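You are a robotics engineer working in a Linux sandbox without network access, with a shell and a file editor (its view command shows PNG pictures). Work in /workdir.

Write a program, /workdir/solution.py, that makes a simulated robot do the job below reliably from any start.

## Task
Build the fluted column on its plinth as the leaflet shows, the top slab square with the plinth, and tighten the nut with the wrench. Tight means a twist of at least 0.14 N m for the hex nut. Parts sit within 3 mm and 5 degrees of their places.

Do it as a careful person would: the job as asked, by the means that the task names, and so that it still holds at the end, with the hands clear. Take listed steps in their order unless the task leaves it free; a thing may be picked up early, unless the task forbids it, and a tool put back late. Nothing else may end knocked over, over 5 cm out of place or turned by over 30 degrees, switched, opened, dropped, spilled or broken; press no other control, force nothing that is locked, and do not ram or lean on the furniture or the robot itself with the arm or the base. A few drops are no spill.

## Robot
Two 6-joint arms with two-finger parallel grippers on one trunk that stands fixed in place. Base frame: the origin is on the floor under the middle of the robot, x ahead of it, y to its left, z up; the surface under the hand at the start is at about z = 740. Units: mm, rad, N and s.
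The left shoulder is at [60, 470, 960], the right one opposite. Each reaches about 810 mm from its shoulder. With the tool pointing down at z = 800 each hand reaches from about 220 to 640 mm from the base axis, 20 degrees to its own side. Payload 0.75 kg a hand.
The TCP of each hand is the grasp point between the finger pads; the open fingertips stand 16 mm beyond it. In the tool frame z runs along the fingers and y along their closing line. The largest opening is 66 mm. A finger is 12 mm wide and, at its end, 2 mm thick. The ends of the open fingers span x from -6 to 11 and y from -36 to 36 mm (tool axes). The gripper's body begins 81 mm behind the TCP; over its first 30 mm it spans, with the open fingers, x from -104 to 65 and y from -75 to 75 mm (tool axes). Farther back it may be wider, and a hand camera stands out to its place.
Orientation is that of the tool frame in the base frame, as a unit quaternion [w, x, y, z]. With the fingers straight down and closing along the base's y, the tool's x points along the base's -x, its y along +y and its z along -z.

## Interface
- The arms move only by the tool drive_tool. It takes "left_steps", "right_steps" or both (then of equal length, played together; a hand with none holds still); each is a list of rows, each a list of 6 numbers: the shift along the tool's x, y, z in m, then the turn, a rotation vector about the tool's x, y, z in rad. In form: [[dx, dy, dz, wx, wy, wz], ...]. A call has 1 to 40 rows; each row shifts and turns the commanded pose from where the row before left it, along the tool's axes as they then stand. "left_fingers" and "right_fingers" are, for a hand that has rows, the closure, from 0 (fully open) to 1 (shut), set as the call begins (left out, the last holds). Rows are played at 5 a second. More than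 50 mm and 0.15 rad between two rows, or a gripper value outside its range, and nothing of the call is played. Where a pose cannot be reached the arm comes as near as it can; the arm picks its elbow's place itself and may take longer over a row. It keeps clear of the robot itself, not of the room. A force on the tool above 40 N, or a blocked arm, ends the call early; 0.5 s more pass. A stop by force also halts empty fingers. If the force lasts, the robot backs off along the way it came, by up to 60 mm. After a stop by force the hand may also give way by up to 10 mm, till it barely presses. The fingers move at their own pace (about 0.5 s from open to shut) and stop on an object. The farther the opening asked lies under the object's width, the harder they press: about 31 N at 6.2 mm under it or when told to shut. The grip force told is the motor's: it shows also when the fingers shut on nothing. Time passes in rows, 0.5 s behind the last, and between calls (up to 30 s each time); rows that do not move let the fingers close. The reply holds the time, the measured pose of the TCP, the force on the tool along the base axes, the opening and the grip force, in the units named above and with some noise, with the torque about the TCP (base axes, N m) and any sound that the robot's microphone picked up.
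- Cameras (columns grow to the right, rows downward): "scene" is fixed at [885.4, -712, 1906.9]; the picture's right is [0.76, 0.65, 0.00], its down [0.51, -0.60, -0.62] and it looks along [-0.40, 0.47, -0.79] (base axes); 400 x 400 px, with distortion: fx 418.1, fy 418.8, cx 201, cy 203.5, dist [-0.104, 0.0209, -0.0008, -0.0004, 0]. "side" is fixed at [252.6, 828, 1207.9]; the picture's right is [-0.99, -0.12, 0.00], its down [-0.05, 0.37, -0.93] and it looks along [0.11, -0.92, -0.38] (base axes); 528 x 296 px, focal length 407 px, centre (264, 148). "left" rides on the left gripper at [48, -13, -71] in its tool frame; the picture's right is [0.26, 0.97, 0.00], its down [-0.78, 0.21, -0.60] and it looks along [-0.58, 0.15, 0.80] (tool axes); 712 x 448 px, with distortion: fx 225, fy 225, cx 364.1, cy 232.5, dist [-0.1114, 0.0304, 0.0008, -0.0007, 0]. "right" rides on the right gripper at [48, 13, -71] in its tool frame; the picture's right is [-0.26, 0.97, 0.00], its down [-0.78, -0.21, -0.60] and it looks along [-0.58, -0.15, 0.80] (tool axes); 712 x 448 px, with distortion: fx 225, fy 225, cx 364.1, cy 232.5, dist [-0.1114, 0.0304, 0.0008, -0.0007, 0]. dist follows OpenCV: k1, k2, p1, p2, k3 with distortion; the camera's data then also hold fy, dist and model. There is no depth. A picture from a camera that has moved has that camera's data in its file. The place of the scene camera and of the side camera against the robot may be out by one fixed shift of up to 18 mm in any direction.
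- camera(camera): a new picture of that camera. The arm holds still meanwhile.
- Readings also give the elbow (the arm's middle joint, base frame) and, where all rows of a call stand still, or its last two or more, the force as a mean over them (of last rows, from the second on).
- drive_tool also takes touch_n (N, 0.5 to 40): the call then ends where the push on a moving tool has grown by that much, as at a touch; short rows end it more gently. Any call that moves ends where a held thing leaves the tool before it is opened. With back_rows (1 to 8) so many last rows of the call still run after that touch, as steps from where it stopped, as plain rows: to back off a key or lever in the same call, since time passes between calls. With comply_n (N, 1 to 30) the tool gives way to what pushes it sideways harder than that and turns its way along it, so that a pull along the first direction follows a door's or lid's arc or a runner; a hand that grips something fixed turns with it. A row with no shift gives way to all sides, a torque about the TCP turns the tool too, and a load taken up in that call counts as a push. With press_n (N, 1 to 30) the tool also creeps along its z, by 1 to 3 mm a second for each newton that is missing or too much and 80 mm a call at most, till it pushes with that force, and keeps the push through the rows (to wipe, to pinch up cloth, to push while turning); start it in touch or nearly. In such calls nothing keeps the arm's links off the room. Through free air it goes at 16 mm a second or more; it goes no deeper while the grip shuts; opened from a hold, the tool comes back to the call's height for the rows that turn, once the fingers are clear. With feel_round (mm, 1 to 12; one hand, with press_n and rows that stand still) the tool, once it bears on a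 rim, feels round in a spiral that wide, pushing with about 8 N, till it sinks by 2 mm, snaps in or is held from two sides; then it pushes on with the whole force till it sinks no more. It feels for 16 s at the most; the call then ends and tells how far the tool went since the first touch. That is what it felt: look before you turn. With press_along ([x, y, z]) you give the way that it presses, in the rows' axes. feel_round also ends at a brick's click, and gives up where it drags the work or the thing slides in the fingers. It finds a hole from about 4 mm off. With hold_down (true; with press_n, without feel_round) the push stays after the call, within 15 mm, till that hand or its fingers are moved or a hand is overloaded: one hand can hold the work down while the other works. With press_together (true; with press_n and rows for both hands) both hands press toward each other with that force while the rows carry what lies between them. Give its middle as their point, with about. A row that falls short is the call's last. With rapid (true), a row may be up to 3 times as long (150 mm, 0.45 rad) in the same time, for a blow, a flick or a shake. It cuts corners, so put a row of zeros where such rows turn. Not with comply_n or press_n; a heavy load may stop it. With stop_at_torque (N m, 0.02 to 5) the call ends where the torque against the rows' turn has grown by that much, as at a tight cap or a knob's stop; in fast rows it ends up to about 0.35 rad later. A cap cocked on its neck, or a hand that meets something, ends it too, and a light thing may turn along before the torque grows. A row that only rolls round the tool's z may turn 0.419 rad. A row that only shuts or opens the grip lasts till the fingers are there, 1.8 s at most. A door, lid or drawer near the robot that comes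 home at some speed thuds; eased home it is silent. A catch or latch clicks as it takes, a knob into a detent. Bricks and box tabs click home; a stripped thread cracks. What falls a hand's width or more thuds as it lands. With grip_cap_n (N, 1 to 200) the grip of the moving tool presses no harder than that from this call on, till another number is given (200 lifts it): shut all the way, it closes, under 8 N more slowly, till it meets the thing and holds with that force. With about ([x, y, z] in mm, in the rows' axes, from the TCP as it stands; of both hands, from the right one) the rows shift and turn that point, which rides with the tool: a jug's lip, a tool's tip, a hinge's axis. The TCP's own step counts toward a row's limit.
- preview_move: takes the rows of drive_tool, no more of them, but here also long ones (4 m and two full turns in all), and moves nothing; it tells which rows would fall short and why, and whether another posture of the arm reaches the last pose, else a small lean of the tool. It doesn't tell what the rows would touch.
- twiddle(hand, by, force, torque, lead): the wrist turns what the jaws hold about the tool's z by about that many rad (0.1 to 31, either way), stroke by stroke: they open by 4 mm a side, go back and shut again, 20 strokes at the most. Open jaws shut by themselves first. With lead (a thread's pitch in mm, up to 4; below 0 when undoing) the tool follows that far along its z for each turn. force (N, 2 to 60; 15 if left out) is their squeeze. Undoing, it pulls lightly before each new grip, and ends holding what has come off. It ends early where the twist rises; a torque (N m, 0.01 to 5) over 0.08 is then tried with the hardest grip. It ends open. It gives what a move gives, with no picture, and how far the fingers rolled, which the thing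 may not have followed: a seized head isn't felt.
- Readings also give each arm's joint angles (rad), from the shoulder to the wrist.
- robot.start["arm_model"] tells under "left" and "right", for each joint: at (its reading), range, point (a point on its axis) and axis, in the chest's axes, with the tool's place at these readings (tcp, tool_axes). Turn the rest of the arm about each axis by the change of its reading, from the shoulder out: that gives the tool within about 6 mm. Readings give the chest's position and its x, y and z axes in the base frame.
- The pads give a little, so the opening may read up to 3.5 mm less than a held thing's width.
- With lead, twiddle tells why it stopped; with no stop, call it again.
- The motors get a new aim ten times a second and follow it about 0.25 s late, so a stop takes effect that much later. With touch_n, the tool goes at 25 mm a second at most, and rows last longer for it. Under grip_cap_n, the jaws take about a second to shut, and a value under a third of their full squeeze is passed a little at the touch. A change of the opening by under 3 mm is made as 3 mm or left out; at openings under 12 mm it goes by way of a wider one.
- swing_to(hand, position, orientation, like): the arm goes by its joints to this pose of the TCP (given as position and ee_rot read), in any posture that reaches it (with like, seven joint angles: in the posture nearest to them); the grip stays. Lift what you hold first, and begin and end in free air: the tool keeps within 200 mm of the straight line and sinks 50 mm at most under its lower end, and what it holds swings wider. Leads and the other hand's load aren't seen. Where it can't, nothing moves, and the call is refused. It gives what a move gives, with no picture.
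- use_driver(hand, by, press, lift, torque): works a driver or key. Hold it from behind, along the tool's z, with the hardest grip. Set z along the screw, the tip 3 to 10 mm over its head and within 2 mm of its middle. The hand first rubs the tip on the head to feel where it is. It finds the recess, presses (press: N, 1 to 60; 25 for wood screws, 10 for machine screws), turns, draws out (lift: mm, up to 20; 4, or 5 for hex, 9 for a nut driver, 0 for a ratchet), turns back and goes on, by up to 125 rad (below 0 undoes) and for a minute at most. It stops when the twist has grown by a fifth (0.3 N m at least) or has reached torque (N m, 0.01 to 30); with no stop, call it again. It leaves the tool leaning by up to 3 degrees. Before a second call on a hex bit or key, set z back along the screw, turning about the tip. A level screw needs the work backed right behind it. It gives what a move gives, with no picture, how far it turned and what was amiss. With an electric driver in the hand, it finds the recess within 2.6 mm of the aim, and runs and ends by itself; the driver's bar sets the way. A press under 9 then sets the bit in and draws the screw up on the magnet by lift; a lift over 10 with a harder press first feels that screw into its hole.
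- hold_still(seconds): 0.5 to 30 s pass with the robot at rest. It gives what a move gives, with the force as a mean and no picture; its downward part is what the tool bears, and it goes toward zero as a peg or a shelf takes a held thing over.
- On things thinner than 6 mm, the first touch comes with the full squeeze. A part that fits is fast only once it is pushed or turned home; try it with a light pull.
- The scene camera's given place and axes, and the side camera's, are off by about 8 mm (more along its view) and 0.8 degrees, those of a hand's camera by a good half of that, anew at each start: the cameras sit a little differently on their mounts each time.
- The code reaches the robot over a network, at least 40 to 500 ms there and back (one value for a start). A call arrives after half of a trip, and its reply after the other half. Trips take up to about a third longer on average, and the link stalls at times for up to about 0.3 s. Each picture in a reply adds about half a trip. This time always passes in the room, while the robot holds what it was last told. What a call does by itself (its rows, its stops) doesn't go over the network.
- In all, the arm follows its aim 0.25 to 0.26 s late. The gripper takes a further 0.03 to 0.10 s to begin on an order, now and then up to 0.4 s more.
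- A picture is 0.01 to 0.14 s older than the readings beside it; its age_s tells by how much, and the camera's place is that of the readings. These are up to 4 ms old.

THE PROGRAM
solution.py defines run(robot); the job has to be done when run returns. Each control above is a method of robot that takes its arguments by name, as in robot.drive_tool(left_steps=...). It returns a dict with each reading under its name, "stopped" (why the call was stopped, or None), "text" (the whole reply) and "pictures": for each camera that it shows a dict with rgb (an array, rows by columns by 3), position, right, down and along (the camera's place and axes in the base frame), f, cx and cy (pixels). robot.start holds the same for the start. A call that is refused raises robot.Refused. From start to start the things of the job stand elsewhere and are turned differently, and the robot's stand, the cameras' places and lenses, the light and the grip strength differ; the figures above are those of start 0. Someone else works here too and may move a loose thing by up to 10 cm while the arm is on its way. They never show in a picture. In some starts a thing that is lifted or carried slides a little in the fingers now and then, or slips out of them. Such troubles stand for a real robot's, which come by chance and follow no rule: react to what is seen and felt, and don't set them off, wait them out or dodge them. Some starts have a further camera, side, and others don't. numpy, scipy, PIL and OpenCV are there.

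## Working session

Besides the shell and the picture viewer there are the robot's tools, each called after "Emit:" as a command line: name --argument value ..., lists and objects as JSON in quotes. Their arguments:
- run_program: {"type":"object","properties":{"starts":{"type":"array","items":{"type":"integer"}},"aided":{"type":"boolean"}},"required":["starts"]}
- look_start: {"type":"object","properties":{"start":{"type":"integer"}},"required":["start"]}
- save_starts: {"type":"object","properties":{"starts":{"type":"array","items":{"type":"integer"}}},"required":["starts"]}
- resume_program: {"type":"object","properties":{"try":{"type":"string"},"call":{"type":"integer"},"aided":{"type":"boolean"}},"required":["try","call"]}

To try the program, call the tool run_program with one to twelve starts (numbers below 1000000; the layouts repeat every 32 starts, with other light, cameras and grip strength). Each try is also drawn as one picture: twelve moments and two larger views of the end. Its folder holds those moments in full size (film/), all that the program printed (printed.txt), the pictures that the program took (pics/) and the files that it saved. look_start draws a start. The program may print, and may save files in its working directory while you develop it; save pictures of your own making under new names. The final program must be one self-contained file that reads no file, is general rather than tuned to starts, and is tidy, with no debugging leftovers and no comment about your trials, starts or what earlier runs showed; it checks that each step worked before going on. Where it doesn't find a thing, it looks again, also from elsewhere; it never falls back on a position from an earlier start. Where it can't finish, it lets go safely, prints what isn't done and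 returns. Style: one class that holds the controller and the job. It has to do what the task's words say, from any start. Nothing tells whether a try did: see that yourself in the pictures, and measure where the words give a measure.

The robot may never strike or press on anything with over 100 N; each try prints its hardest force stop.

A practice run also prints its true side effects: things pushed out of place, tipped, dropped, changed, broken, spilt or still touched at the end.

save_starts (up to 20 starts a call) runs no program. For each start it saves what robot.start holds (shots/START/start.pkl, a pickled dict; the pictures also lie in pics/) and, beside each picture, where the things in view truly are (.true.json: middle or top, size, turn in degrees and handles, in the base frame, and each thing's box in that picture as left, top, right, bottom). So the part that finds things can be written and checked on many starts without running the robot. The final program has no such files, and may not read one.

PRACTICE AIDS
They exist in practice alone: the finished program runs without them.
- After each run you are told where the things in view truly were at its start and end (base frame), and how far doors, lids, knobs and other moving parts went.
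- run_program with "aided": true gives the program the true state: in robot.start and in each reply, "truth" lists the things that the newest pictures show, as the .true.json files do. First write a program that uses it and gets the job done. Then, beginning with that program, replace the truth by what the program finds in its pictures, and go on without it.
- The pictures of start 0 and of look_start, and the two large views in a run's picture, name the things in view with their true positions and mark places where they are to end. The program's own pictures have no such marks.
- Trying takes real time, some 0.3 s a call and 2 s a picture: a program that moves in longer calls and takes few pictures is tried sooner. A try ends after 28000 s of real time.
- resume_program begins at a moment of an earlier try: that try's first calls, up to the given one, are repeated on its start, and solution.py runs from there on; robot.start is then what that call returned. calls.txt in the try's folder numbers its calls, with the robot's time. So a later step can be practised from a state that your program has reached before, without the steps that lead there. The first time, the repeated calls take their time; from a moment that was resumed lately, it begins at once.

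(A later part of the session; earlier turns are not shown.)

```bash
cd /workdir && cat src/55_stock.py src/80_run.py src/30_parts.py
```

```text
    # ------------------------------------------------------------ taking stock

    def floors(self, kind, pose):
        """The heights of the table and of whatever lies under a thing at this pose."""
        points = apply(pose, kind.balls[:, :3])
        tops = [self.table]
        for thing in self.standing([part for part in self.parts if part.kind is kind])[2:]:
            if is_level(thing.pose) and distance_to(thing, at_height(points[:, :2], thing.pose[2, 3])).min() < 0:
                tops.append(thing.pose[2, 3] + np.abs(thing.pose[2, :3]) @ thing.half)
        return np.unique(np.round(tops, 1))

    def credit(self, kind, fit):
        """A fit's score, less something for how deep the thing would lie in the table or in other things."""
        solids = self.standing([part for part in self.parts if part.kind is kind])
        return fit.score + 0.04 * min(clearances(apply(fit.pose, kind.mesh.points), 0.0, solids, 0).min() + 1.5, 0)

    def fit_resting(self, kind, starts, views, blockers, tilt=0.0):
        """The best fit from these poses: lying level on something if the pictures allow it, else as they have it."""
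        mesh, tilt, credit = kind.mesh, max(tilt, min(8 / kind.mesh.radius, 0.3)), functools.partial(self.credit, kind)
        rough = max((fit_on_level(mesh, pose, views, 4, 4, tilt, 0.35, (8, 5, 3), blockers, 7.0) for pose in starts), key=credit)
        free = fit_on_level(mesh, rough.pose, views, 2, 3, tilt, 0.2, (3, 2), blockers)
        poses = sorted((levelled(mesh, free.pose, floor) for floor in self.floors(kind, free.pose)),
                       key=lambda pose: gap(pose, free.pose)[0])
        flat = max((fit_on_level(mesh, pose, views, 2, 0.8, 0.0005, 0.2, (3, 2), blockers)
                    for pose in poses if gap(pose, free.pose)[0] < gap(poses[0], free.pose)[0] + 5), key=credit)
        best = flat if credit(flat) > credit(free) - 0.03 else free
        best.score = credit(best)
        return best

    def find_fixed(self, kind, known):
        """The thing of this kind that stands on the table; None if there is none."""
        fits = []
        for pose in self.survey.shapes(kind, self.table, 2, known):
            views = nearest_views(self.survey.views, apply(pose, kind.mesh.middle), 12)
            fits += [fit_on_level(kind.mesh, twin, views, 6, 3 if kind is PLINTH else 1, 0.0005, 0.1, (10, 6, 3, 2), spacing=6.0)
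                     for twin in twins(kind, pose)]
        best = max(fits, key=lambda fit: fit.score, default=None)
        self.note(kind, fits)
        return Part(kind, best.pose) if best and best.score > SEEN else None

    def find_workplace(self):
        """Finds the plinth, and the leaflet, rack and tool board that the arms have to keep clear of."""
        fixtures = [Part(LEAFLET, pose) for pose in self.survey.shapes(LEAFLET, self.table, 1, least=0.6)]
        plinth = self.find_fixed(PLINTH, fixtures)
        if not plinth:
            raise Trouble("the plinth is not to be seen")
        plinth.pose = plinth.fitted = min(alike(PLINTH, plinth.pose), key=lambda pose: abs(heading(pose)))
        self.table = plinth.pose[2, 3]
        for kind in RACK, BOARD:
            fixtures += filter(None, [self.find_fixed(kind, fixtures + [plinth])])
        self.plinth, self.parts, self.fixtures = plinth, [plinth], fixtures

    def missing(self, kind):
        return (8 if kind is STAVE else 1) - sum(part.kind is kind for part in self.parts)

    def find_loose(self, hints):
        """Adds the missing things that the pictures bear out best, from these hints: a kind and poses to start from."""
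        fits = []
        for kind, starts in hints:
            views = nearest_views(self.survey.views, apply(starts[0], kind.mesh.middle), 9)
            whole = self.fit_resting(kind, starts, views, [])
            tried = [self.fit_resting(kind, [pose], views, self.blockers()) for pose in twins(kind, whole.pose)]
            fit = max(tried, key=lambda fit: fit.score)
            fit.likeness = self.survey.likeness(kind, fit.pose, views)
            fit.score *= min(1.5 * fit.count / (whole.count + 1), 2.5 * fit.likeness, 1)
            fits.append((kind, fit))
            self.note(kind, tried)
        for kind, fit in sorted(fits, key=lambda pair: -pair[1].score):
            taken = clearances(apply(fit.pose, kind.balls[:, :3]), 0.0, self.standing()[2:], 1) < -2.5
            if self.missing(kind) and fit.score > SEEN and taken.mean() < 0.25:
                self.parts.append(Part(kind, fit.pose))

    def note(self, *a):
        pass

    def find_parts(self, last_seen=()):
        """Searches the table for whatever is missing, at one height after another, and where such things last were."""
        leaflet = [thing for thing in self.fixtures if thing.kind is LEAFLET]
        upright = [(part.kind, [part.pose]) for part in last_seen if part.kind is STAVE and part.pose[2, 2] > 0.7]
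        if self.missing(STAVE):
            self.find_loose(upright + [(STAVE, [pose @ rot_z(yaw) for yaw in deg([0, 45, 90, 135])])
                                       for pose in self.survey.posts(self.table, leaflet + self.parts)])
        for kinds, levels in SEARCH:
            for level in levels:
                hints = [(part.kind, [part.pose]) for part in last_seen if part.kind in kinds and level == levels[0]]
                for kind in filter(self.missing, kinds):
                    wooden = self.fixtures + [part for part in self.parts if LOOKS[part.kind.name][0] is WOOD]
                    known = wooden if LOOKS[kind.name][0] is WOOD and not level else leaflet
                    hints += [(kind, propped(kind, pose)) for pose in self.survey.shapes(kind, self.table + level, 3 + self.missing(kind), known)]
                self.find_loose([hint for hint in hints if self.missing(hint[0])])

    def still_there(self, part):
        """Whether the pictures leave it likely that a fitted part is in its place."""
        mesh = part.kind.mesh
        views = nearest_views(self.survey.views, apply(part.pose, mesh.middle), 9)
        fit = fit_on_level(mesh, part.pose, views, 1.5, 2.0, 0.01, 0.3 if part.kind is NUT else 0.02, (4, 2), self.blockers([part]))
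        fit.likeness = self.survey.likeness(part.kind, fit.pose, views)
        self.note(part.kind, [fit])
        return fit.count < 60 or (fit.score > 0.27 and fit.likeness > 0.12)

    def take_stock(self, views):
        """Finds anew where everything is, from pictures of the whole table."""
        self.survey, last_seen = Survey(views), self.loose() + self.lost
        if self.plinth:
            column = self.column()
            fit = fit_on_level(joined([(part.kind.mesh, part.pose) for part in column], self.plinth.pose), self.plinth.pose,
                               nearest_views(views, self.plinth.pose[:3, 3], 12), 1.5, 0.2, 0.0005, 0.02, (6, 3, 2), spacing=6.0)
            if fit.score < 0.25:
                raise Trouble("the plinth is not to be seen")
            change = fit.pose @ inv(self.plinth.pose)
            for part in column:
                part.pose, part.fitted = change @ part.pose, change @ part.fitted
            topmost = max((part.kind for part in column), key=LEAFLET_ORDER.index)
            gone = [part for part in column[1:] if part.kind is topmost and not self.still_there(part)]
            self.parts, last_seen = [part for part in column if part not in gone], last_seen + gone
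        else:
            self.find_workplace()
        self.find_parts(last_seen)
        self.lost = [part for part in last_seen if self.missing(part.kind)]
        self.snug &= any(part.kind is NUT for part in self.column())
        self.survey.forget_pictures()

    def inspect_nut(self, nut):
        """Finds from close by how the nut lies, which the pictures from above are too coarse for."""
        views = self.look_round(apply(nut.pose, NUT.mesh.middle), 90, 3, (40, 70))
        leans = [rot_z(way) @ rot_y(deg(tilt)) @ rot_z(deg(yaw)) @ shift(*-NUT.mesh.middle)
                 for tilt, count in ((0, 1), (30, 6), (55, 10), (85, 12))
                 for way in np.arange(count) * 2 * np.pi / count for yaw in (0, 30)]
        for attempt in range(2):
            middle = shift(*apply(nut.pose, NUT.mesh.middle))
            fit = self.fit_resting(NUT, [middle @ lean for lean in leans], views, self.blockers([nut]))
            nut.pose = fit.pose
        if fit.score < SEEN:
            raise Trouble("the nut is not where it was expected")
        if nut.pose[2, 2] < 0:
            nut.pose = nut.pose @ shift(*2 * NUT.mesh.middle) @ rot_x(np.pi)
        return fit

    def return_spanner(self):
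        carry = self.bring(self.loose(SPANNER)[0], [([shift(z=LIFT) @ self.spanner_home] * 2 + [self.spanner_home], 0)])
        self.lower(carry.hand, self.spanner_home)

    # ------------------------------------------------------------ the job as a whole

    def spanner_is_home(self):
        if self.spanner_home is None:
            return True
        return any(part.in_hand is None and np.less(gap(part.pose, self.spanner_home), (25, 0.2)).all() for part in self.loose(SPANNER))

    def steps_left(self):
        """What is still to do, in the leaflet's order: in words, the kind of thing that it takes, and how."""
        methods = {BASE_RING.name: self.fit_base_ring, STAVE.name: self.fit_stave, STRAP.name: self.fit_strap, NUT.name: self.start_nut}
        steps = [(f"fit the {kind.name}", kind, methods.get(kind.name, functools.partial(self.fit_top_ring, kind)))
                 for kind in LEAFLET_ORDER[1:] for count in range(self.missing(kind) + len(self.loose(kind)))]
        steps += [("run the nut down", NUT, self.run_nut_down)] * (not self.snug)
        steps += [("tighten the nut", SPANNER, self.tighten)] * (not self.tight)
        return steps + [("put the spanner back", SPANNER, self.return_spanner)] * (not self.spanner_is_home())

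    def free_hand(self, hand):
        """After a step went wrong: backs the hand out, sets down what it still holds, and parks it."""
        load = self.held[hand]
        if load:
            self.reply = self.robot.hold_still(seconds=1.0)
            if self.width(hand) < 4:
                load.pose, load.in_hand, self.held[hand] = self.tool(hand) @ load.in_hand, None, None
                self.parts.remove(load)
                self.lost.append(load)
        elif self.width(hand) >= 4 and self.reply[hand + "_finger_force"] > 2:
            self.fingers(hand, self.width(hand) + 12, rest=3, grip_cap_n=200)
        with suppress(Trouble):
            self.withdraw(hand)
        if self.held[hand]:
            with suppress(Trouble):
                self.unload(hand)
        self.park(hand)
        if self.held[hand]:
            raise Trouble(f"the {load.kind.name} could not be set down")
        self.fingers(hand, OPEN, grip_cap_n=200)

    def free_hands(self):
        for hand in sorted(SIDE, key=lambda hand: self.tool(hand)[2, 3]):
            self.free_hand(hand)

    def advance(self):
        """Does the next step, looking over the table first if anything is in doubt."""
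        if not self.calibrated:
            self.take_stock(self.calibrate())
        elif self.in_doubt:
            self.free_hands()
            self.take_stock(self.tour(scatter=1.0))
        self.in_doubt, before = False, self.steps_left()
        if not before:
            return
        words, kind, step = before[0]
        if not self.loose(kind) and step != self.run_nut_down:
            raise Trouble(f"no {kind.name} is to be seen")
        step()
        if [words for words, _, _ in self.steps_left()] == [words for words, _, _ in before]:
            self.setbacks += 1
            print(f"Could not {words} this time.")
        else:
            self.setbacks = 0

    def build(self):
        for attempt in range(MOST_STEPS):
            if not (self.steps_left() or self.in_doubt) or self.setbacks > MOST_SETBACKS:
                break
            try:
                self.advance()
            except Trouble as trouble:
                self.setbacks, self.in_doubt = self.setbacks + 1, True
                print(f"Looking again, because {trouble}.")
        for attempt in range(3):
            with suppress(Trouble):
                self.free_hands()
                break
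        left = dict.fromkeys(words for words, _, _ in self.steps_left())
        print("Not done: " + ", ".join(left) + "." if left else "The column is built and its nut is tight.")


def run(robot):
    ColumnBuilder(robot).build()


# ---------------------------------------------------------------- the parts

@functools.lru_cache(maxsize=None)
def hand_mesh(width):
    return make_mesh(*[loft(finger_sections(width, side)) for side in (-1, 1)], block(-24, 24, -75, 75, -110, -75),
                     block(-35, 35, -35, 35, -220, -110))


def placed(part, pose):
    return apply(pose, part[0]), part[1]


def bulge(reach, radius):
    return [(reach - radius * (1 - np.cos(a)), radius * (1 + np.sin(a))) for a in np.linspace(-np.pi / 2, np.pi / 2, 9)]


STAVE_LENGTH, COLLAR, STAVE_HALF = 162.0, 125.3, 6.3
SHAFT_OUTLINE = np.array([(0, 11.4), (0, -11.4), (9.7, -15.6), (11.3, -10.6), (12.3, -5.3), (12.6, 0), (12.3, 5.3),
                          (11.3, 10.6), (9.7, 15.6)]) - [STAVE_HALF, 0]
TENON_OUTLINE = np.array([(0, 11.4), (0, -11.4), (7, -14.4), (8.45, -9.8), (9.35, -4.9), (9.65, 0), (9.35, 4.9),
                          (8.45, 9.8), (7, 14.4)]) - [STAVE_HALF, 0]
PLINTH_TOP, STEP_TOP, BOSS_TOP, ROD_TOP, SLOT_RADIUS = 24.0, 28.0, 47.0, 210.0, 35.3
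TENON_TOP, COLLAR_TOP = STEP_TOP + STAVE_LENGTH, STEP_TOP + COLLAR
NUT_HEIGHT, NUT_HALF, PITCH, HEAD_HEIGHT = 6.5, 6.5, 1.25, 5.8
HANDLE = rot_z(deg(166.2)) @ shift(y=2.9)
ROUND = 16
BOARD_TOP, RAIL_TOP, PEG_TOP, RAILS, PEG = 5.0, 17.0, 18.5, (-20, 60), shift(25, -75)


def spanner_mesh():
    """The origin is where the nut sits in the open jaw, whose mouth faces along x."""
    outer = [(8.8, 7.5), (7.2, 10.5), (2.9, 13.1), (-3.3, 13.9), (-9.5, 12.2), (-15, 5.8), (-16.5, -3), (-12.5, -10.8),
             (-6.3, -14.8), (0.4, -14.7), (5.8, -11.9), (9.4, -7.6)]
    inner = [(9, 6.6), (6, 6.6), (2, 6.6), (-2, 6.6), (-4.8, 6.6), (-7.9, 2.8), (-7.9, -2.8), (-5.2, -6.6), (-3, -6.6),
             (1, -6.6), (6, -6.6), (9.4, -6.6)]
    head = loft([[(*i, 0), (*i, HEAD_HEIGHT), (*o, HEAD_HEIGHT), (*o, 0)] for i, o in zip(inner, outer)])
    handle = loft([[(x, -w, 2.2), (x, w, 2.2), (x, w, 4.6), (x, -w, 4.6)] for x, w in ((15, 9), (33, 6.9), (142, 5.6))])
    eye = turned([(6.7, 1), (10.2, 1), (10.2, 7.4), (6.7, 7.4)], count=20)
    return make_mesh(head, placed(handle, HANDLE), placed(eye, HANDLE @ shift(151.8)))


def plinth_mesh():
    corner = 1 / np.cos(np.pi / 8)
    boss = turned([(28.4 * corner, STEP_TOP), (28.4 * corner, 42), (26.2 * corner, BOSS_TOP - 0.3)], False, 8, np.pi / 8)
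    rod = turned([(3.7, BOSS_TOP), (3.7, 192.9), (4, 193), (4, ROD_TOP - 1), (3, ROD_TOP)], False, 16)
    strips = [placed(block(60.5, 74.7, -52, 52, 1, 15.2), rot_z(k * np.pi / 2)) for k in range(4)]
    return make_mesh(block(-60.2, 60.2, -60.2, 60.2, 1, PLINTH_TOP), turned([(41.2, PLINTH_TOP), (41.2, STEP_TOP)], False),
                     boss, rod, *strips)


def grasps(point, closing, width, steepest, cost=0.0, beyond=0.0, lowest=None, on=shift()):
    """Holds with the fingertips at this point, the tool leaning about the closing line.

    Their lower corner goes no deeper than the level lowest, which is the point's unless given.  All is in the axes of on."""
    holds = []
    for lean, flip in itertools.product(deg(np.arange(-steepest, steepest + 1, 10)), (-1, 1)):
        steep, rise = min(abs(lean), 1.4), max(TIP_HALF * abs(np.sin(lean)) - (0 if lowest is None else point[2] - lowest), 0)
        tip = frame(point, -UP, np.multiply(closing, flip)) @ shift(z=-rise) @ rot_y(lean) @ shift(z=beyond * abs(np.sin(lean)))
        holds.append(Record(tool=on @ tip @ shift(*-TIP), width=width, lean=lean, cost=cost + 0.6 * steep ** 2 + 0.8 * np.clip(lean - 0.3, 0, 1.1)))
    return holds


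def ring_kind(name, mesh, inner, outer, height, level, lowest, rounding=None, turns=ROUND):
    rim = circle((inner + outer) / 2, 20)
    balls = np.c_[at_height(rim, height / 2), np.full(20, np.hypot(outer - inner, height) / 2)]
    body = solid(shift(z=height / 2), (outer, outer, height / 2), outer if rounding is None else rounding, outer - inner)
    return Record(name=name, mesh=mesh, solids=[body], balls=balls, height=height, turns=turns, inner=inner, outer=outer,
                  grasps=grasps(((inner + outer) / 2, 0, level), (1, 0, 0), outer - inner, 50, lowest=lowest))


def stave_grasps():
    """By the tenon's faces; by its edges, also askew; and by the shaft's edges from the front or the back."""
    holds = grasps((-1.5, 0, 152), (1, 0, 0), 9.6, 70) + grasps((0.7, 0, 152), (0, 1, 0), 28.8, 130, cost=1.5, beyond=3.5)
    for skew in deg([-20, 20]):
        askew = grasps((0, 0, 0), (0, 1, 0), 27.0, 80, cost=4.0, beyond=8.0, on=shift(0.7, 0, 152) @ rot_z(skew))
        holds += [hold for hold in askew if abs(hold.lean) > 0.8]
    for (face, depth), (along, cost) in itertools.product(((-1, 4.0), (1, 5.4)), ((81, 2.0), (22, 3.5))):
        holds += grasps((0, 0, -depth), (0, 1, 0), 31.2, 40, cost, on=shift(z=along) @ rot_y(-face * np.pi / 2))
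    return holds


# turns: in how many ways a part can lie turned about its z and look the same.
BASE_RING = ring_kind("base ring", make_mesh(turned([(42.3, 0), *bulge(57.8, 7.7), (49.2, 15.5), (49.2, 19.6), (42.3, 19.6)])),
                      42.3, 57.8, 20.0, 4.0, 2.0)
NECK_RING = ring_kind("neck ring", make_mesh(turned([(39.4, 0), *bulge(49.4, 4.7), (39.4, 9.4)])), 39.4, 49.4, 10.0, 2.5, 1.8)
FLARED_RING = ring_kind("flared ring", make_mesh(turned([(39.3, 0), (45.5, 0), (55, 13.5), (55, 15.8), (39.3, 15.8)])),
                        39.3, 55.0, 16.0, 9.0, 7.0)
SLAB = ring_kind("top slab", make_mesh(pierced(circle(57.2 * np.sqrt(2), 4, -np.pi / 4), 39.3, 14, 12)),
                 39.3, 57.2, 14.0, 6.0, 5.0, rounding=0.0, turns=4)
SLAB.balls = np.vstack([SLAB.balls, np.c_[circle(66, 4, np.pi / 4), [7] * 4, [16] * 4]])
SLAB_TOP = COLLAR_TOP + NECK_RING.height + FLARED_RING.height + SLAB.height
STAVE = Record(
    name="stave", height=STAVE_LENGTH, turns=1,
    mesh=make_mesh(loft([at_height(SHAFT_OUTLINE, 0), at_height(SHAFT_OUTLINE, COLLAR),
                         at_height(TENON_OUTLINE, COLLAR + 0.2), at_height(TENON_OUTLINE, STAVE_LENGTH)])),
    solids=[solid(shift(z=COLLAR / 2), (STAVE_HALF, 14.8, COLLAR / 2), 3), solid(shift(-1.5, 0, 143.6), (4.8, 12.8, 18.4), 1)],
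    balls=np.array([(0, y, z, 9) for y in (-7, 7) for z in np.linspace(8, 154, 8)], float),
    grasps=stave_grasps())
STRAP_TOP = SLAB_TOP + 5
STRAP = Record(
    name="strap", height=5.0, turns=2, mesh=make_mesh(pierced([(52, -14), (52, 14), (-52, 14), (-52, -14)], 4.3, 4.8, 4)),
    solids=[solid(shift(z=2.5), (52, 14, 2.5))],
    balls=np.array([(x, y, 2.5, 7.5) for x in np.linspace(-45, 45, 6) for y in (-7, 7)]),
    grasps=[hold for x in (0, -14, 14) for hold in grasps((x, 0, 0.6), (0, 1, 0), 28.0, 50, abs(x) / 7)],
    tugs=[hold for x in (-47, -36, 36, 47) for hold in grasps((x, 0, 0.6), (0, 1, 0), 28.0, 50)]
    + [hold for x in (-28, 0, 28) for skew in deg([-40, 40]) for hold in grasps((0, 0, 0.6), (0, 1, 0), 48.0, 50, 3, on=shift(x) @ rot_z(skew))])
NUT = Record(
    name="nut", height=NUT_HEIGHT, turns=6, solids=[solid(shift(z=3.2), (7, 7, 3.2), 7)], balls=np.array([(0, 0, 3.2, 7.0)]),
    mesh=make_mesh(pierced(circle(NUT_HALF / np.cos(np.pi / 6), 6, -np.pi / 6), 4, NUT_HEIGHT - 0.2, 4)),
    grasps=grasps((0, 0, 1.0), (1, 0, 0), 2 * NUT_HALF, 50),
    tugs=[hold for x in (0, 2.5) for hold in grasps((x, 0, 2.0), (0, 1, 0), 15.0, 80, x, lowest=0)])
SPANNER = Record(
    name="spanner", height=HEAD_HEIGHT, turns=1, mesh=spanner_mesh(),
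    solids=[solid(shift(-3.5, 0, 3), (13.5, 14.5, 3), 13), solid(HANDLE @ shift(88, 0, 3.5), (74, 7, 3))],
    balls=np.c_[apply(HANDLE, [(x, 0, 3.5) for x in np.linspace(0, 152, 9)]), [15, 10, 8, 8, 8, 8, 8, 8, 11]],
    grasps=[hold for x, cost in ((75, 0), (95, 0.7)) for hold in grasps(apply(HANDLE, (x, 0, 0.3)), HANDLE[:3, 1], 12.5, 50, cost)])
PLINTH = Record(
    name="plinth", turns=4, height=PLINTH_TOP, mesh=plinth_mesh(),
    solids=[solid(shift(z=7.5), (75, 52, 7.5)), solid(shift(z=7.5), (52, 75, 7.5)), solid(shift(z=12), (60, 60, PLINTH_TOP - 12)),
            solid(shift(z=BOSS_TOP / 2), (27.8, 27.8, BOSS_TOP / 2), 22), solid(shift(z=ROD_TOP / 2), (4, 4, ROD_TOP / 2), 4)])
BOARD = Record(
    name="tool board", turns=1, height=BOARD_TOP,
    mesh=make_mesh(block(-45, 45, -100, 100, 1, BOARD_TOP), *[block(-42.5, 42.5, y - 5, y + 5, BOARD_TOP, RAIL_TOP) for y in RAILS],
                   placed(turned([(4.7, BOARD_TOP), (4.7, PEG_TOP), (2.2, PEG_TOP), (2.2, 23)], False, 12), PEG)),
    solids=[solid(shift(), (45, 100, BOARD_TOP)), solid(PEG, (4.7, 4.7, PEG_TOP), 4.7), solid(PEG, (2.2, 2.2, 23), 2.2),
            *[solid(shift(y=y), (42.5, 5, RAIL_TOP)) for y in RAILS]])
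RACK = Record(name="rack", turns=2, height=30.0, mesh=make_mesh(block(-125, 125, -60, 60, 1, 30)), solids=[solid(shift(), (126, 61, 30))])
LEAFLET = Record(
    name="leaflet", turns=2, height=0.0,
    mesh=make_mesh(loft([at_height([(-x, -210), (x, -210), (x, 210), (-x, 210)], z) for x, z in ((96, 1), (1, 265))])),
    solids=[solid(shift(), (100 - 24 * k, 214, 70 + 66 * k)) for k in range(4)])
SHAFT, CAPITAL = solid(shift(z=TENON_TOP / 2), (43, 43, TENON_TOP / 2), 43), solid(shift(z=SLAB_TOP - 12), (58, 58, 18))
LEAFLET_ORDER = [PLINTH, BASE_RING, STAVE, NECK_RING, FLARED_RING, SLAB, STRAP, NUT]
TABLE_TOP, ROBOT_STAND = solid(shift(450, 0, -50), (900, 1100, 50)), solid(shift(-50, 0, 801), (228, 620, 31))
UNSEEN = Record(solids=[solid(shift(450, 0, 850), (900, 1100, 110)), solid(shift(800, 0, 850), (230, 1100, 165))])
```

```bash
cd /workdir && cat src/60_carry.py
```

```text
    # ------------------------------------------------------------ planning a carry

    def loose(self, kind=None):
        return [part for part in self.parts if (kind is None or part.kind is kind) and part.fitted is None]

    def column(self):
        return [part for part in self.parts if part.fitted is not None]

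    def whim(self, kind):
        """Random extra costs for a kind's grasps, so that what went wrong is tried in another way."""
        return self.rng.uniform(0, min(self.setbacks, 3), len(kind.grasps)) + self.rng.uniform(0, min(self.setbacks, 3))

    def takes(self, part, ignoring=(), besides=()):
        """Stations for taking a part from where it lies."""
        solids = self.standing([part, *ignoring], sunk=4) + moved(part.kind.solids, part.pose) + list(besides)
        return [Station(hand, part.kind, [shift(z=LIFT) @ pose, pose], solids, TAKE_PLAY, self.whim(part.kind))
                for hand in SIDE for pose in alike(part.kind, part.pose)]

    def column_to_come(self, kind):
        """The solids of the column as it may stand by the time that a part of this kind is due."""
        return moved([SHAFT] + [CAPITAL] * (kind is not STAVE), self.plinth.pose)

    def hemmed_in_later(self, part):
        """Whether a part will be much harder to reach once the column stands."""
        own = np.array([hold.cost for hold in part.kind.grasps])
        now, later = (min(*[(costs + own).min() for costs in cheapest(self.takes(part, self.loose(), besides), len(own)).values()], 20)
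                      for besides in ([], self.column_to_come(part.kind)))
        return later > max(now + 3.5, 8) and self.off_axis(part.pose) > 65

    def puts(self, part, ways, ignoring=()):
        """Stations for bringing a part along one of these ways, each a list of its poses and an extra cost."""
        solids, balls = self.standing([part, *ignoring], sunk=4), part.kind.balls
        loose = [s for other in self.loose() if other not in (part, *ignoring) for s in moved(other.kind.solids, other.pose)]
        return [Station(hand, part.kind, way, solids, PUT_PLAY, extra) for way, extra in ways for hand in SIDE
                if clearances(apply(way[1], balls[:, :3]), balls[:, 3], loose, 9).min() > 4]

    def free_spots(self, part, stance, away):
        """Poses of a part in this stance on bare places, at least that far from the plinth, each with a cost for being cramped."""
        mesh, spots, solids = part.kind.mesh, at_height(SPOTS, self.table), self.standing([part])[1:]
        stance = shift(*-apply(stance, mesh.middle)[:2]) @ stance
        radius = np.linalg.norm(apply(stance, mesh.points)[:, :2], axis=1).max()
        room = np.minimum(clearances(spots + 6 * UP, radius, solids, 90), 0.6 * clearances(spots + 120 * UP, radius, solids, 150))
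        keep = (room > 22) & (np.linalg.norm(spots - self.plinth.pose[:3, 3], axis=1) > away) & (self.survey.margin(spots) > radius + 20)
        return [(shift(*spot) @ rot_z(yaw) @ stance, 60 / spare) for spot, spare in zip(spots[keep], room[keep])
                for yaw in deg(np.arange(0, 360 / part.kind.turns, 30))]

    def stops(self, part, stance, away, ignoring):
        """For each free spot its cost, and the stations for setting a part down there and for taking it up again."""
        kind = part.kind
        solids = self.standing([part, *ignoring], sunk=4) + self.column_to_come(kind)
        return [(cramped, [Station(hand, kind, [shift(z=LIFT) @ pose] * 2 + [pose], solids + moved(kind.solids, rest), TAKE_PLAY)
                           for hand in SIDE for pose in alike(kind, rest)])
                for rest, cramped in self.free_spots(part, stance, away)]

    def staged(self, part, takes, puts=None, away=140, ignoring=(), stance=np.eye(4)):
        """The cheapest carry to a bare place, from which another grasp leads on to one of the puts."""
        own = np.array([hold.cost for hold in part.kind.grasps])
        ends = [cheapest(stations, len(own)) for stations in (takes, puts) if stations is not None]
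        if not all(np.isfinite(list(end.values())).any() for end in ends):
            return None
        options = [(sum(min((stop.bound + end[stop.hand] + own).min() for stop in stops) for end in ends) + cramped, cramped, stops)
                   for cramped, stops in self.stops(part, stance, away, ignoring)]
        best = None
        for bound, cramped, stops in sorted(options, key=lambda option: option[0])[:60]:
            if bound + 0.7 >= (best.cost if best else np.inf):
                break
            legs = [best_carry(takes, stops, 60)] + ([best_carry(stops, puts, 60)] if puts else [])
            if all(legs) and sum(leg.cost for leg in legs) + cramped < (best.cost if best else np.inf):
                best = legs[0]
                best.cost, best.staged = sum(leg.cost for leg in legs) + cramped, True
        return best

    def relaid(self, part, takes, ignoring):
        """The carry that lays a lying stave down again in such a way that it can be stood up from there."""
        upright = [stop for cramped, stops in self.stops(part, np.eye(4), 140, ignoring)[::7] for stop in stops]
        return self.staged(part, takes, upright, 140, ignoring, levelled(STAVE.mesh, part.pose, 0))

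    def route(self, part, ways, ignoring=(), regrip=1.5):
        """The next carry that gets a part onto one of these ways, or nearer to that; None if there is none.

        Without ways, the part is to go to a bare place."""
        takes = self.takes(part, ignoring)
        puts = self.puts(part, ways, ignoring) if ways else None
        direct = best_carry(takes, puts or [])
        if puts == [] or (direct and direct.cost < AWKWARD + regrip):
            return direct
        staged = self.staged(part, takes, puts, 140 if ways else 240, ignoring)
        if not direct and part.kind is STAVE and part.pose[2, 2] < 0.7 and (not staged or staged.cost > 3 * AWKWARD + regrip):
            return self.relaid(part, takes, ignoring) or staged
        return staged if staged and (not direct or staged.cost + regrip < direct.cost) else direct

    def burdens(self, part):
        """The loose parts that lie on this one."""
        raised = [s for z in range(6, 25, 4) for s in moved(part.kind.solids, shift(z=z) @ part.pose)]
        return [other for other in self.loose()
                if other is not part and clearances(apply(other.pose, other.kind.balls[:, :3]), 0.0, raised, 3).min() < 2.5
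                and apply(other.pose, other.kind.mesh.middle)[2] > apply(part.pose, part.kind.mesh.middle)[2] - 3]

    def in_the_way(self, part, ways):
        """The loose parts that have to go before this one can be carried; none if that would not help."""
        ends = np.array([part.pose[:3, 3]] + [way[-1][:3, 3] for way, _ in ways[:1]])
        near = sorted((other for other in self.loose() if other is not part),
                      key=lambda other: np.linalg.norm(ends - other.pose[:3, 3] - other.kind.height / 2 * UP, axis=1).min() - other.kind.height)[:5]
        groups = itertools.chain(*(itertools.combinations(near, count) for count in (1, 2)), [near])
        if self.route(part, ways, near, regrip=np.inf):
            return next((group for group in groups if self.route(part, ways, group, regrip=np.inf)), near)
        return []

    # ------------------------------------------------------------ carrying

    def sight(self, view):
        """How far the column so far seems moved in this picture, by what is left of the arm's errors."""
        column = [(part.kind.mesh, part.pose) for part in self.column()]
        others = [(part.kind.mesh, view.tools[hand] @ part.in_hand) for hand, part in self.held.items() if part]
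        others += [(part.kind.mesh, part.pose) for part in self.loose() if part.in_hand is None]
        pivot = self.on_plinth(np.clip(view.eye[2] - TABLE - 100, 0, ROD_TOP))
        fit = fit_pose(joined(column, pivot), pivot, [view], [1.5, 1.5, 1.0, 0.002, 0.002, 0.003], (7, 4, 2.5), others)
        return fit.pose @ inv(pivot) if fit.score > 0.3 and fit.count > 40 else np.eye(4)

    def check(self, part, views, slack, depth):
        """Fits a part's pose to close pictures, which have to show it within about so many mm across and in height."""
        mesh = part.kind.mesh
        across = np.linalg.norm(((mesh.points - mesh.middle) @ part.pose[:2, :3].T), axis=1).max()
        fit = fit_on_level(mesh, part.pose, views, slack, depth, 0.001 if is_level(part.pose) else 1.5 / mesh.radius,
                           0.02 + 0.6 * slack / across, (10, 5, 3), self.blockers([part]))
        if fit.score < SEEN:
            raise Trouble(f"the {part.kind.name} is not where it was expected")
        part.pose = fit.pose @ (rot_z(heading(inv(fit.pose) @ part.pose)) if part.kind.turns == ROUND else np.eye(4))
        return fit

    def take(self, part, carry, lift=LIFT):
        """Picks the part up, after two close looks at it."""
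        hand, hold = carry.hand, carry.grasp
        self.park(OTHER[hand])
        self.fingers(hand, hold.width + 2 * carry.play)
        part.pose = carry.start
        self.travel(hand, inverse(hand, part.pose @ hold.tool @ shift(z=-BACK_OFF)))
        views = [self.picture(hand)]
        self.check(part, views, 2.0, 0.7)
        self.slide(hand, part.pose @ hold.tool @ shift(z=-18), rest=2)
        views.append(self.picture(hand))
        self.check(part, views, 1.2, 1.5)
        T = part.pose @ hold.tool
        self.slide(hand, T, speed=4, rest=1)
        self.settle(hand, T, shift(*TIP), [1.2, 0.9, 0.9, 1.5, 2, 1.5], tries=4, learn=False)
        self.fingers(hand, 0, rest=2)
        if not (hold.width - 4.5 if lift == LIFT else 4) < self.width(hand) < hold.width + 4:
            raise Trouble(f"the {part.kind.name} is not between the fingers")
        part.in_hand = inv(self.tool(hand)) @ part.pose
        part.in_hand[1, 3] -= apply(part.in_hand @ hold.tool, TIP)[1]
        part.fitted, self.held[hand] = None, part
        if part.kind is SPANNER and self.spanner_home is None:
            self.spanner_home = part.pose
        self.withdraw(hand, shift(z=lift) @ self.tool(hand))

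    def gauge(self, hand, within=0.8):
        """Finds how the load sits in the fingers; the other hand looks too if it has slid and the own camera leaves doubt."""
        part, views = self.held[hand], [self.picture(hand)]
        mesh, expected, others = part.kind.mesh, part.in_hand, self.blockers()
        pivot = inv(expected) @ shift(*TIP)
        loosely = spread_about(pivot, [1.5, 0.7, 2.0, 0.06, 0.06, 0.06])
        slid = [expected @ pivot @ twist_pose(step * sign) @ inv(pivot) for step in np.diag([0, 0, 5, 0.15, 0.15, 0.15])[2:] for sign in (-1, 1)]
        firm = fit_pose(mesh, expected, views, spread_about(pivot, [0.6, 0.5, 0.6, 0.025, 0.004, 0.025]), (8, 4, 3), others, carrier=hand)
        fit = best_fit(mesh, [expected] + slid, views, loosely, others, hand)
        fit = firm if firm.score > max(0.45, fit.score - 0.03) else fit
        part.in_hand = fit.pose
        self.local = self.sight(views[0])
        for attempt in range(2):
            if fit is firm or (fit.score > 0.45 and fit.doubt[:2].max() < within):
                break
            view = self.look_at(OTHER[hand], apply(self.tool(hand) @ fit.pose, mesh.middle * 0.5), 130 + mesh.radius / 2,
                                unlike=[view.eye for view in views])
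            if view:
                view.move(self.local @ inv(self.sight(view)))
                views.append(view)
                fit = best_fit(mesh, [fit.pose, expected] + slid, views, loosely, others, hand)
                part.in_hand = fit.pose
        if fit.score < 0.3:
            part.in_hand = expected
            raise Trouble(f"the {part.kind.name} is not to be seen in the hand")
        if part.kind.turns == ROUND:
            part.in_hand = part.in_hand @ rot_z(heading(inv(part.in_hand) @ expected))
        return fit

    def guide(self, hand, poses, allowed, speed=5.0, tries=10, touching=False):
        """Brings the load straight through these poses; returns what is still amiss at the last, in its own axes."""
        part = self.held[hand]
        way = [self.local @ pose @ inv(part.in_hand) for pose in poses]
        self.slide(hand, *way, speed=speed, rest=1, learn=not touching)
        return self.settle(hand, way[-1], part.in_hand, allowed, tries, learn=not touching)

    def load_pose(self, hand):
        return inv(self.local) @ self.tool(hand) @ self.held[hand].in_hand

    def convey(self, hand, way):
        """Takes the load to the second pose of its way and finds how it sits in the hand."""
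        tool = inv(self.held[hand].in_hand)
        self.travel(hand, inverse(hand, way[0] @ tool))
        if gap(*way[:2])[0] > 1:
            self.slide(hand, way[1] @ tool, speed=14, rest=2)
        self.gauge(hand)

    def release(self, hand, resting, play=PUT_PLAY + 1):
        part = self.held[hand]
        part.pose, part.in_hand, self.held[hand] = resting, None, None
        self.trail[hand] = [self.tool(hand) @ shift(z=-BACK_OFF)]
        self.fingers(hand, self.width(hand) + 2 * play, rest=3)
        self.withdraw(hand, rest=2)

    def let_go(self, hand, resting):
        """Opens the fingers a little, backs them off the load, and returns how far from that pose it has come to rest."""
        part, released = self.held[hand], self.load_pose(hand)
        self.release(hand, resting)
        view = self.picture(hand)
        view.move(inv(self.sight(view)))
        starts = [between(resting, released, share) for share in np.linspace(0, 1, int(gap(resting, released)[0] / 6) + 2)]
        fit = best_fit(part.kind.mesh, starts, [view], [1.2, 1.2, 1.5, 0.02, 0.02, 0.04], self.blockers([part]))
        if fit.score < 0.3:
            raise Trouble(f"the {part.kind.name} did not stay where it was put")
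        part.pose = fit.pose
        return pose_twist(inv(resting) @ fit.pose)

    def lower(self, hand, resting):
        self.local = np.eye(4)
        self.guide(hand, [shift(z=6) @ resting], [3, 3, 1.5, 0.5, 0.5, 3], tries=5)
        self.guide(hand, [resting], [3, 3, 1.2, 0.8, 0.8, 3], speed=2, tries=2, touching=True)
        self.let_go(hand, resting)

    def set_down(self, hand, way):
        self.convey(hand, way)
        self.lower(hand, way[-1])

    def unload(self, hand):
        """Sets the load down in the grasp that it has: the spanner where it was first found, else on a bare place if there is one."""
        part = self.held[hand]
        as_held = Record(grasps=[Record(tool=inv(part.in_hand), width=self.width(hand))])
        places = self.free_spots(part, np.eye(4), 140) + self.free_spots(part, levelled(part.kind.mesh, part.pose, 0), 140)
        solids = self.standing(sunk=4)
        stations = [Station(hand, as_held, [shift(z=LIFT) @ pose] * 2 + [pose], solids, PUT_PLAY, extra)
                    for pose, extra in places + [(self.spanner_home, -20) if part.kind is SPANNER else (part.pose, 20)]]
        for station in sorted(stations, key=lambda station: station.bound[0])[:80]:
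            if np.isfinite(station.bound[0]) and np.isfinite(station.cost(0)):
                self.travel(hand, inverse(hand, station.way[0] @ inv(part.in_hand)))
                with suppress(Trouble):
                    self.gauge(hand)
                return self.lower(hand, station.way[-1])
        raise Trouble(f"there is no place to set the {part.kind.name} down")

    def set_aside(self, group):
        """Carries one of these parts to a bare place; False if none of them can be carried."""
        for part in group:
            carry = None if self.burdens(part) else self.route(part, [])
            if carry:
                self.take(part, carry)
                self.set_down(carry.hand, carry.way)
                return True
        return False

    def tug_clear(self, part):
        """Drags a part that is hemmed in, by whatever of it the fingers can reach, to where there is more room."""
        ends, balls = Record(grasps=getattr(part.kind, "tugs", [])), part.kind.balls
        solids, lowest = self.standing([part], sunk=4), apply(part.pose, part.kind.mesh.points)[:, 2].min()
        around = [s for s in self.standing([part]) if s.pose[2, 3] + np.abs(s.pose[2, :3]) @ s.half > lowest + 3.5]
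        drags, carries = [], []
        for step, length in itertools.product(at_height(circle(1, 16), 0), (25, 50, 90)):
            way = [shift(*step * length * share) for share in np.linspace(0, 1, 6)]
            room = np.array([clearances(apply(T @ part.pose, balls[:, :3]), balls[:, 3], around, 60).min() for T in way])
            middle = apply(way[-1] @ part.pose, part.kind.mesh.middle)
            if room.min() > min(room[0], 5) - 0.5 and room[-1] > 18 and self.survey.margin(middle) > part.kind.mesh.radius:
                far = min(np.linalg.norm((middle - shoulder)[:2]) for shoulder in SHOULDER.values())
                drags.append((way, 60 / room[-1] + 300 / max(clearances(middle + 120 * UP, 0.0, around, 110), 1) + length / 50
                              + max(far - 550, 0) / 15))
        for pose in alike(part.kind, part.pose) if ends.grasps else []:
            carries.append(best_carry([Station(hand, ends, [pose], solids, 3.0, self.whim(ends)) for hand in SIDE],
                                      [Station(hand, ends, [T @ pose for T in way], solids, 3.0, cost)
                                       for way, cost in drags for hand in SIDE]))
        carry = min(filter(None, carries), key=lambda carry: carry.cost, default=None)
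        if not carry:
            raise Trouble(f"there is no way to carry the {part.kind.name}")
        self.take(part, carry, lift=2)
        self.local = np.eye(4)
        self.slide(carry.hand, shift(*(carry.way[-1] - carry.start)[:3, 3]) @ self.tool(carry.hand), speed=5, learn=False)
        self.let_go(carry.hand, self.load_pose(carry.hand))

    def bring(self, part, ways):
        """Fetches a part onto one of these ways, or else to a bare place; clears the way or changes the grasp where need be."""
        regrip = 1.5
        for attempt in range(7):
            if part.kind is NUT:
                self.inspect_nut(part)
            burdens = self.burdens(part)
            carry = None if burdens else self.route(part, ways, regrip=regrip)
            if not carry:
                if not self.set_aside(burdens or self.in_the_way(part, ways)):
                    self.tug_clear(burdens[0] if burdens else part)
                continue
            self.take(part, carry)
            if not carry.staged:
                self.convey(carry.hand, carry.way)
                return carry
            self.set_down(carry.hand, carry.way)
            if not ways:
                return carry
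            regrip += 5
        raise Trouble(f"the {part.kind.name} could not be fetched")
```

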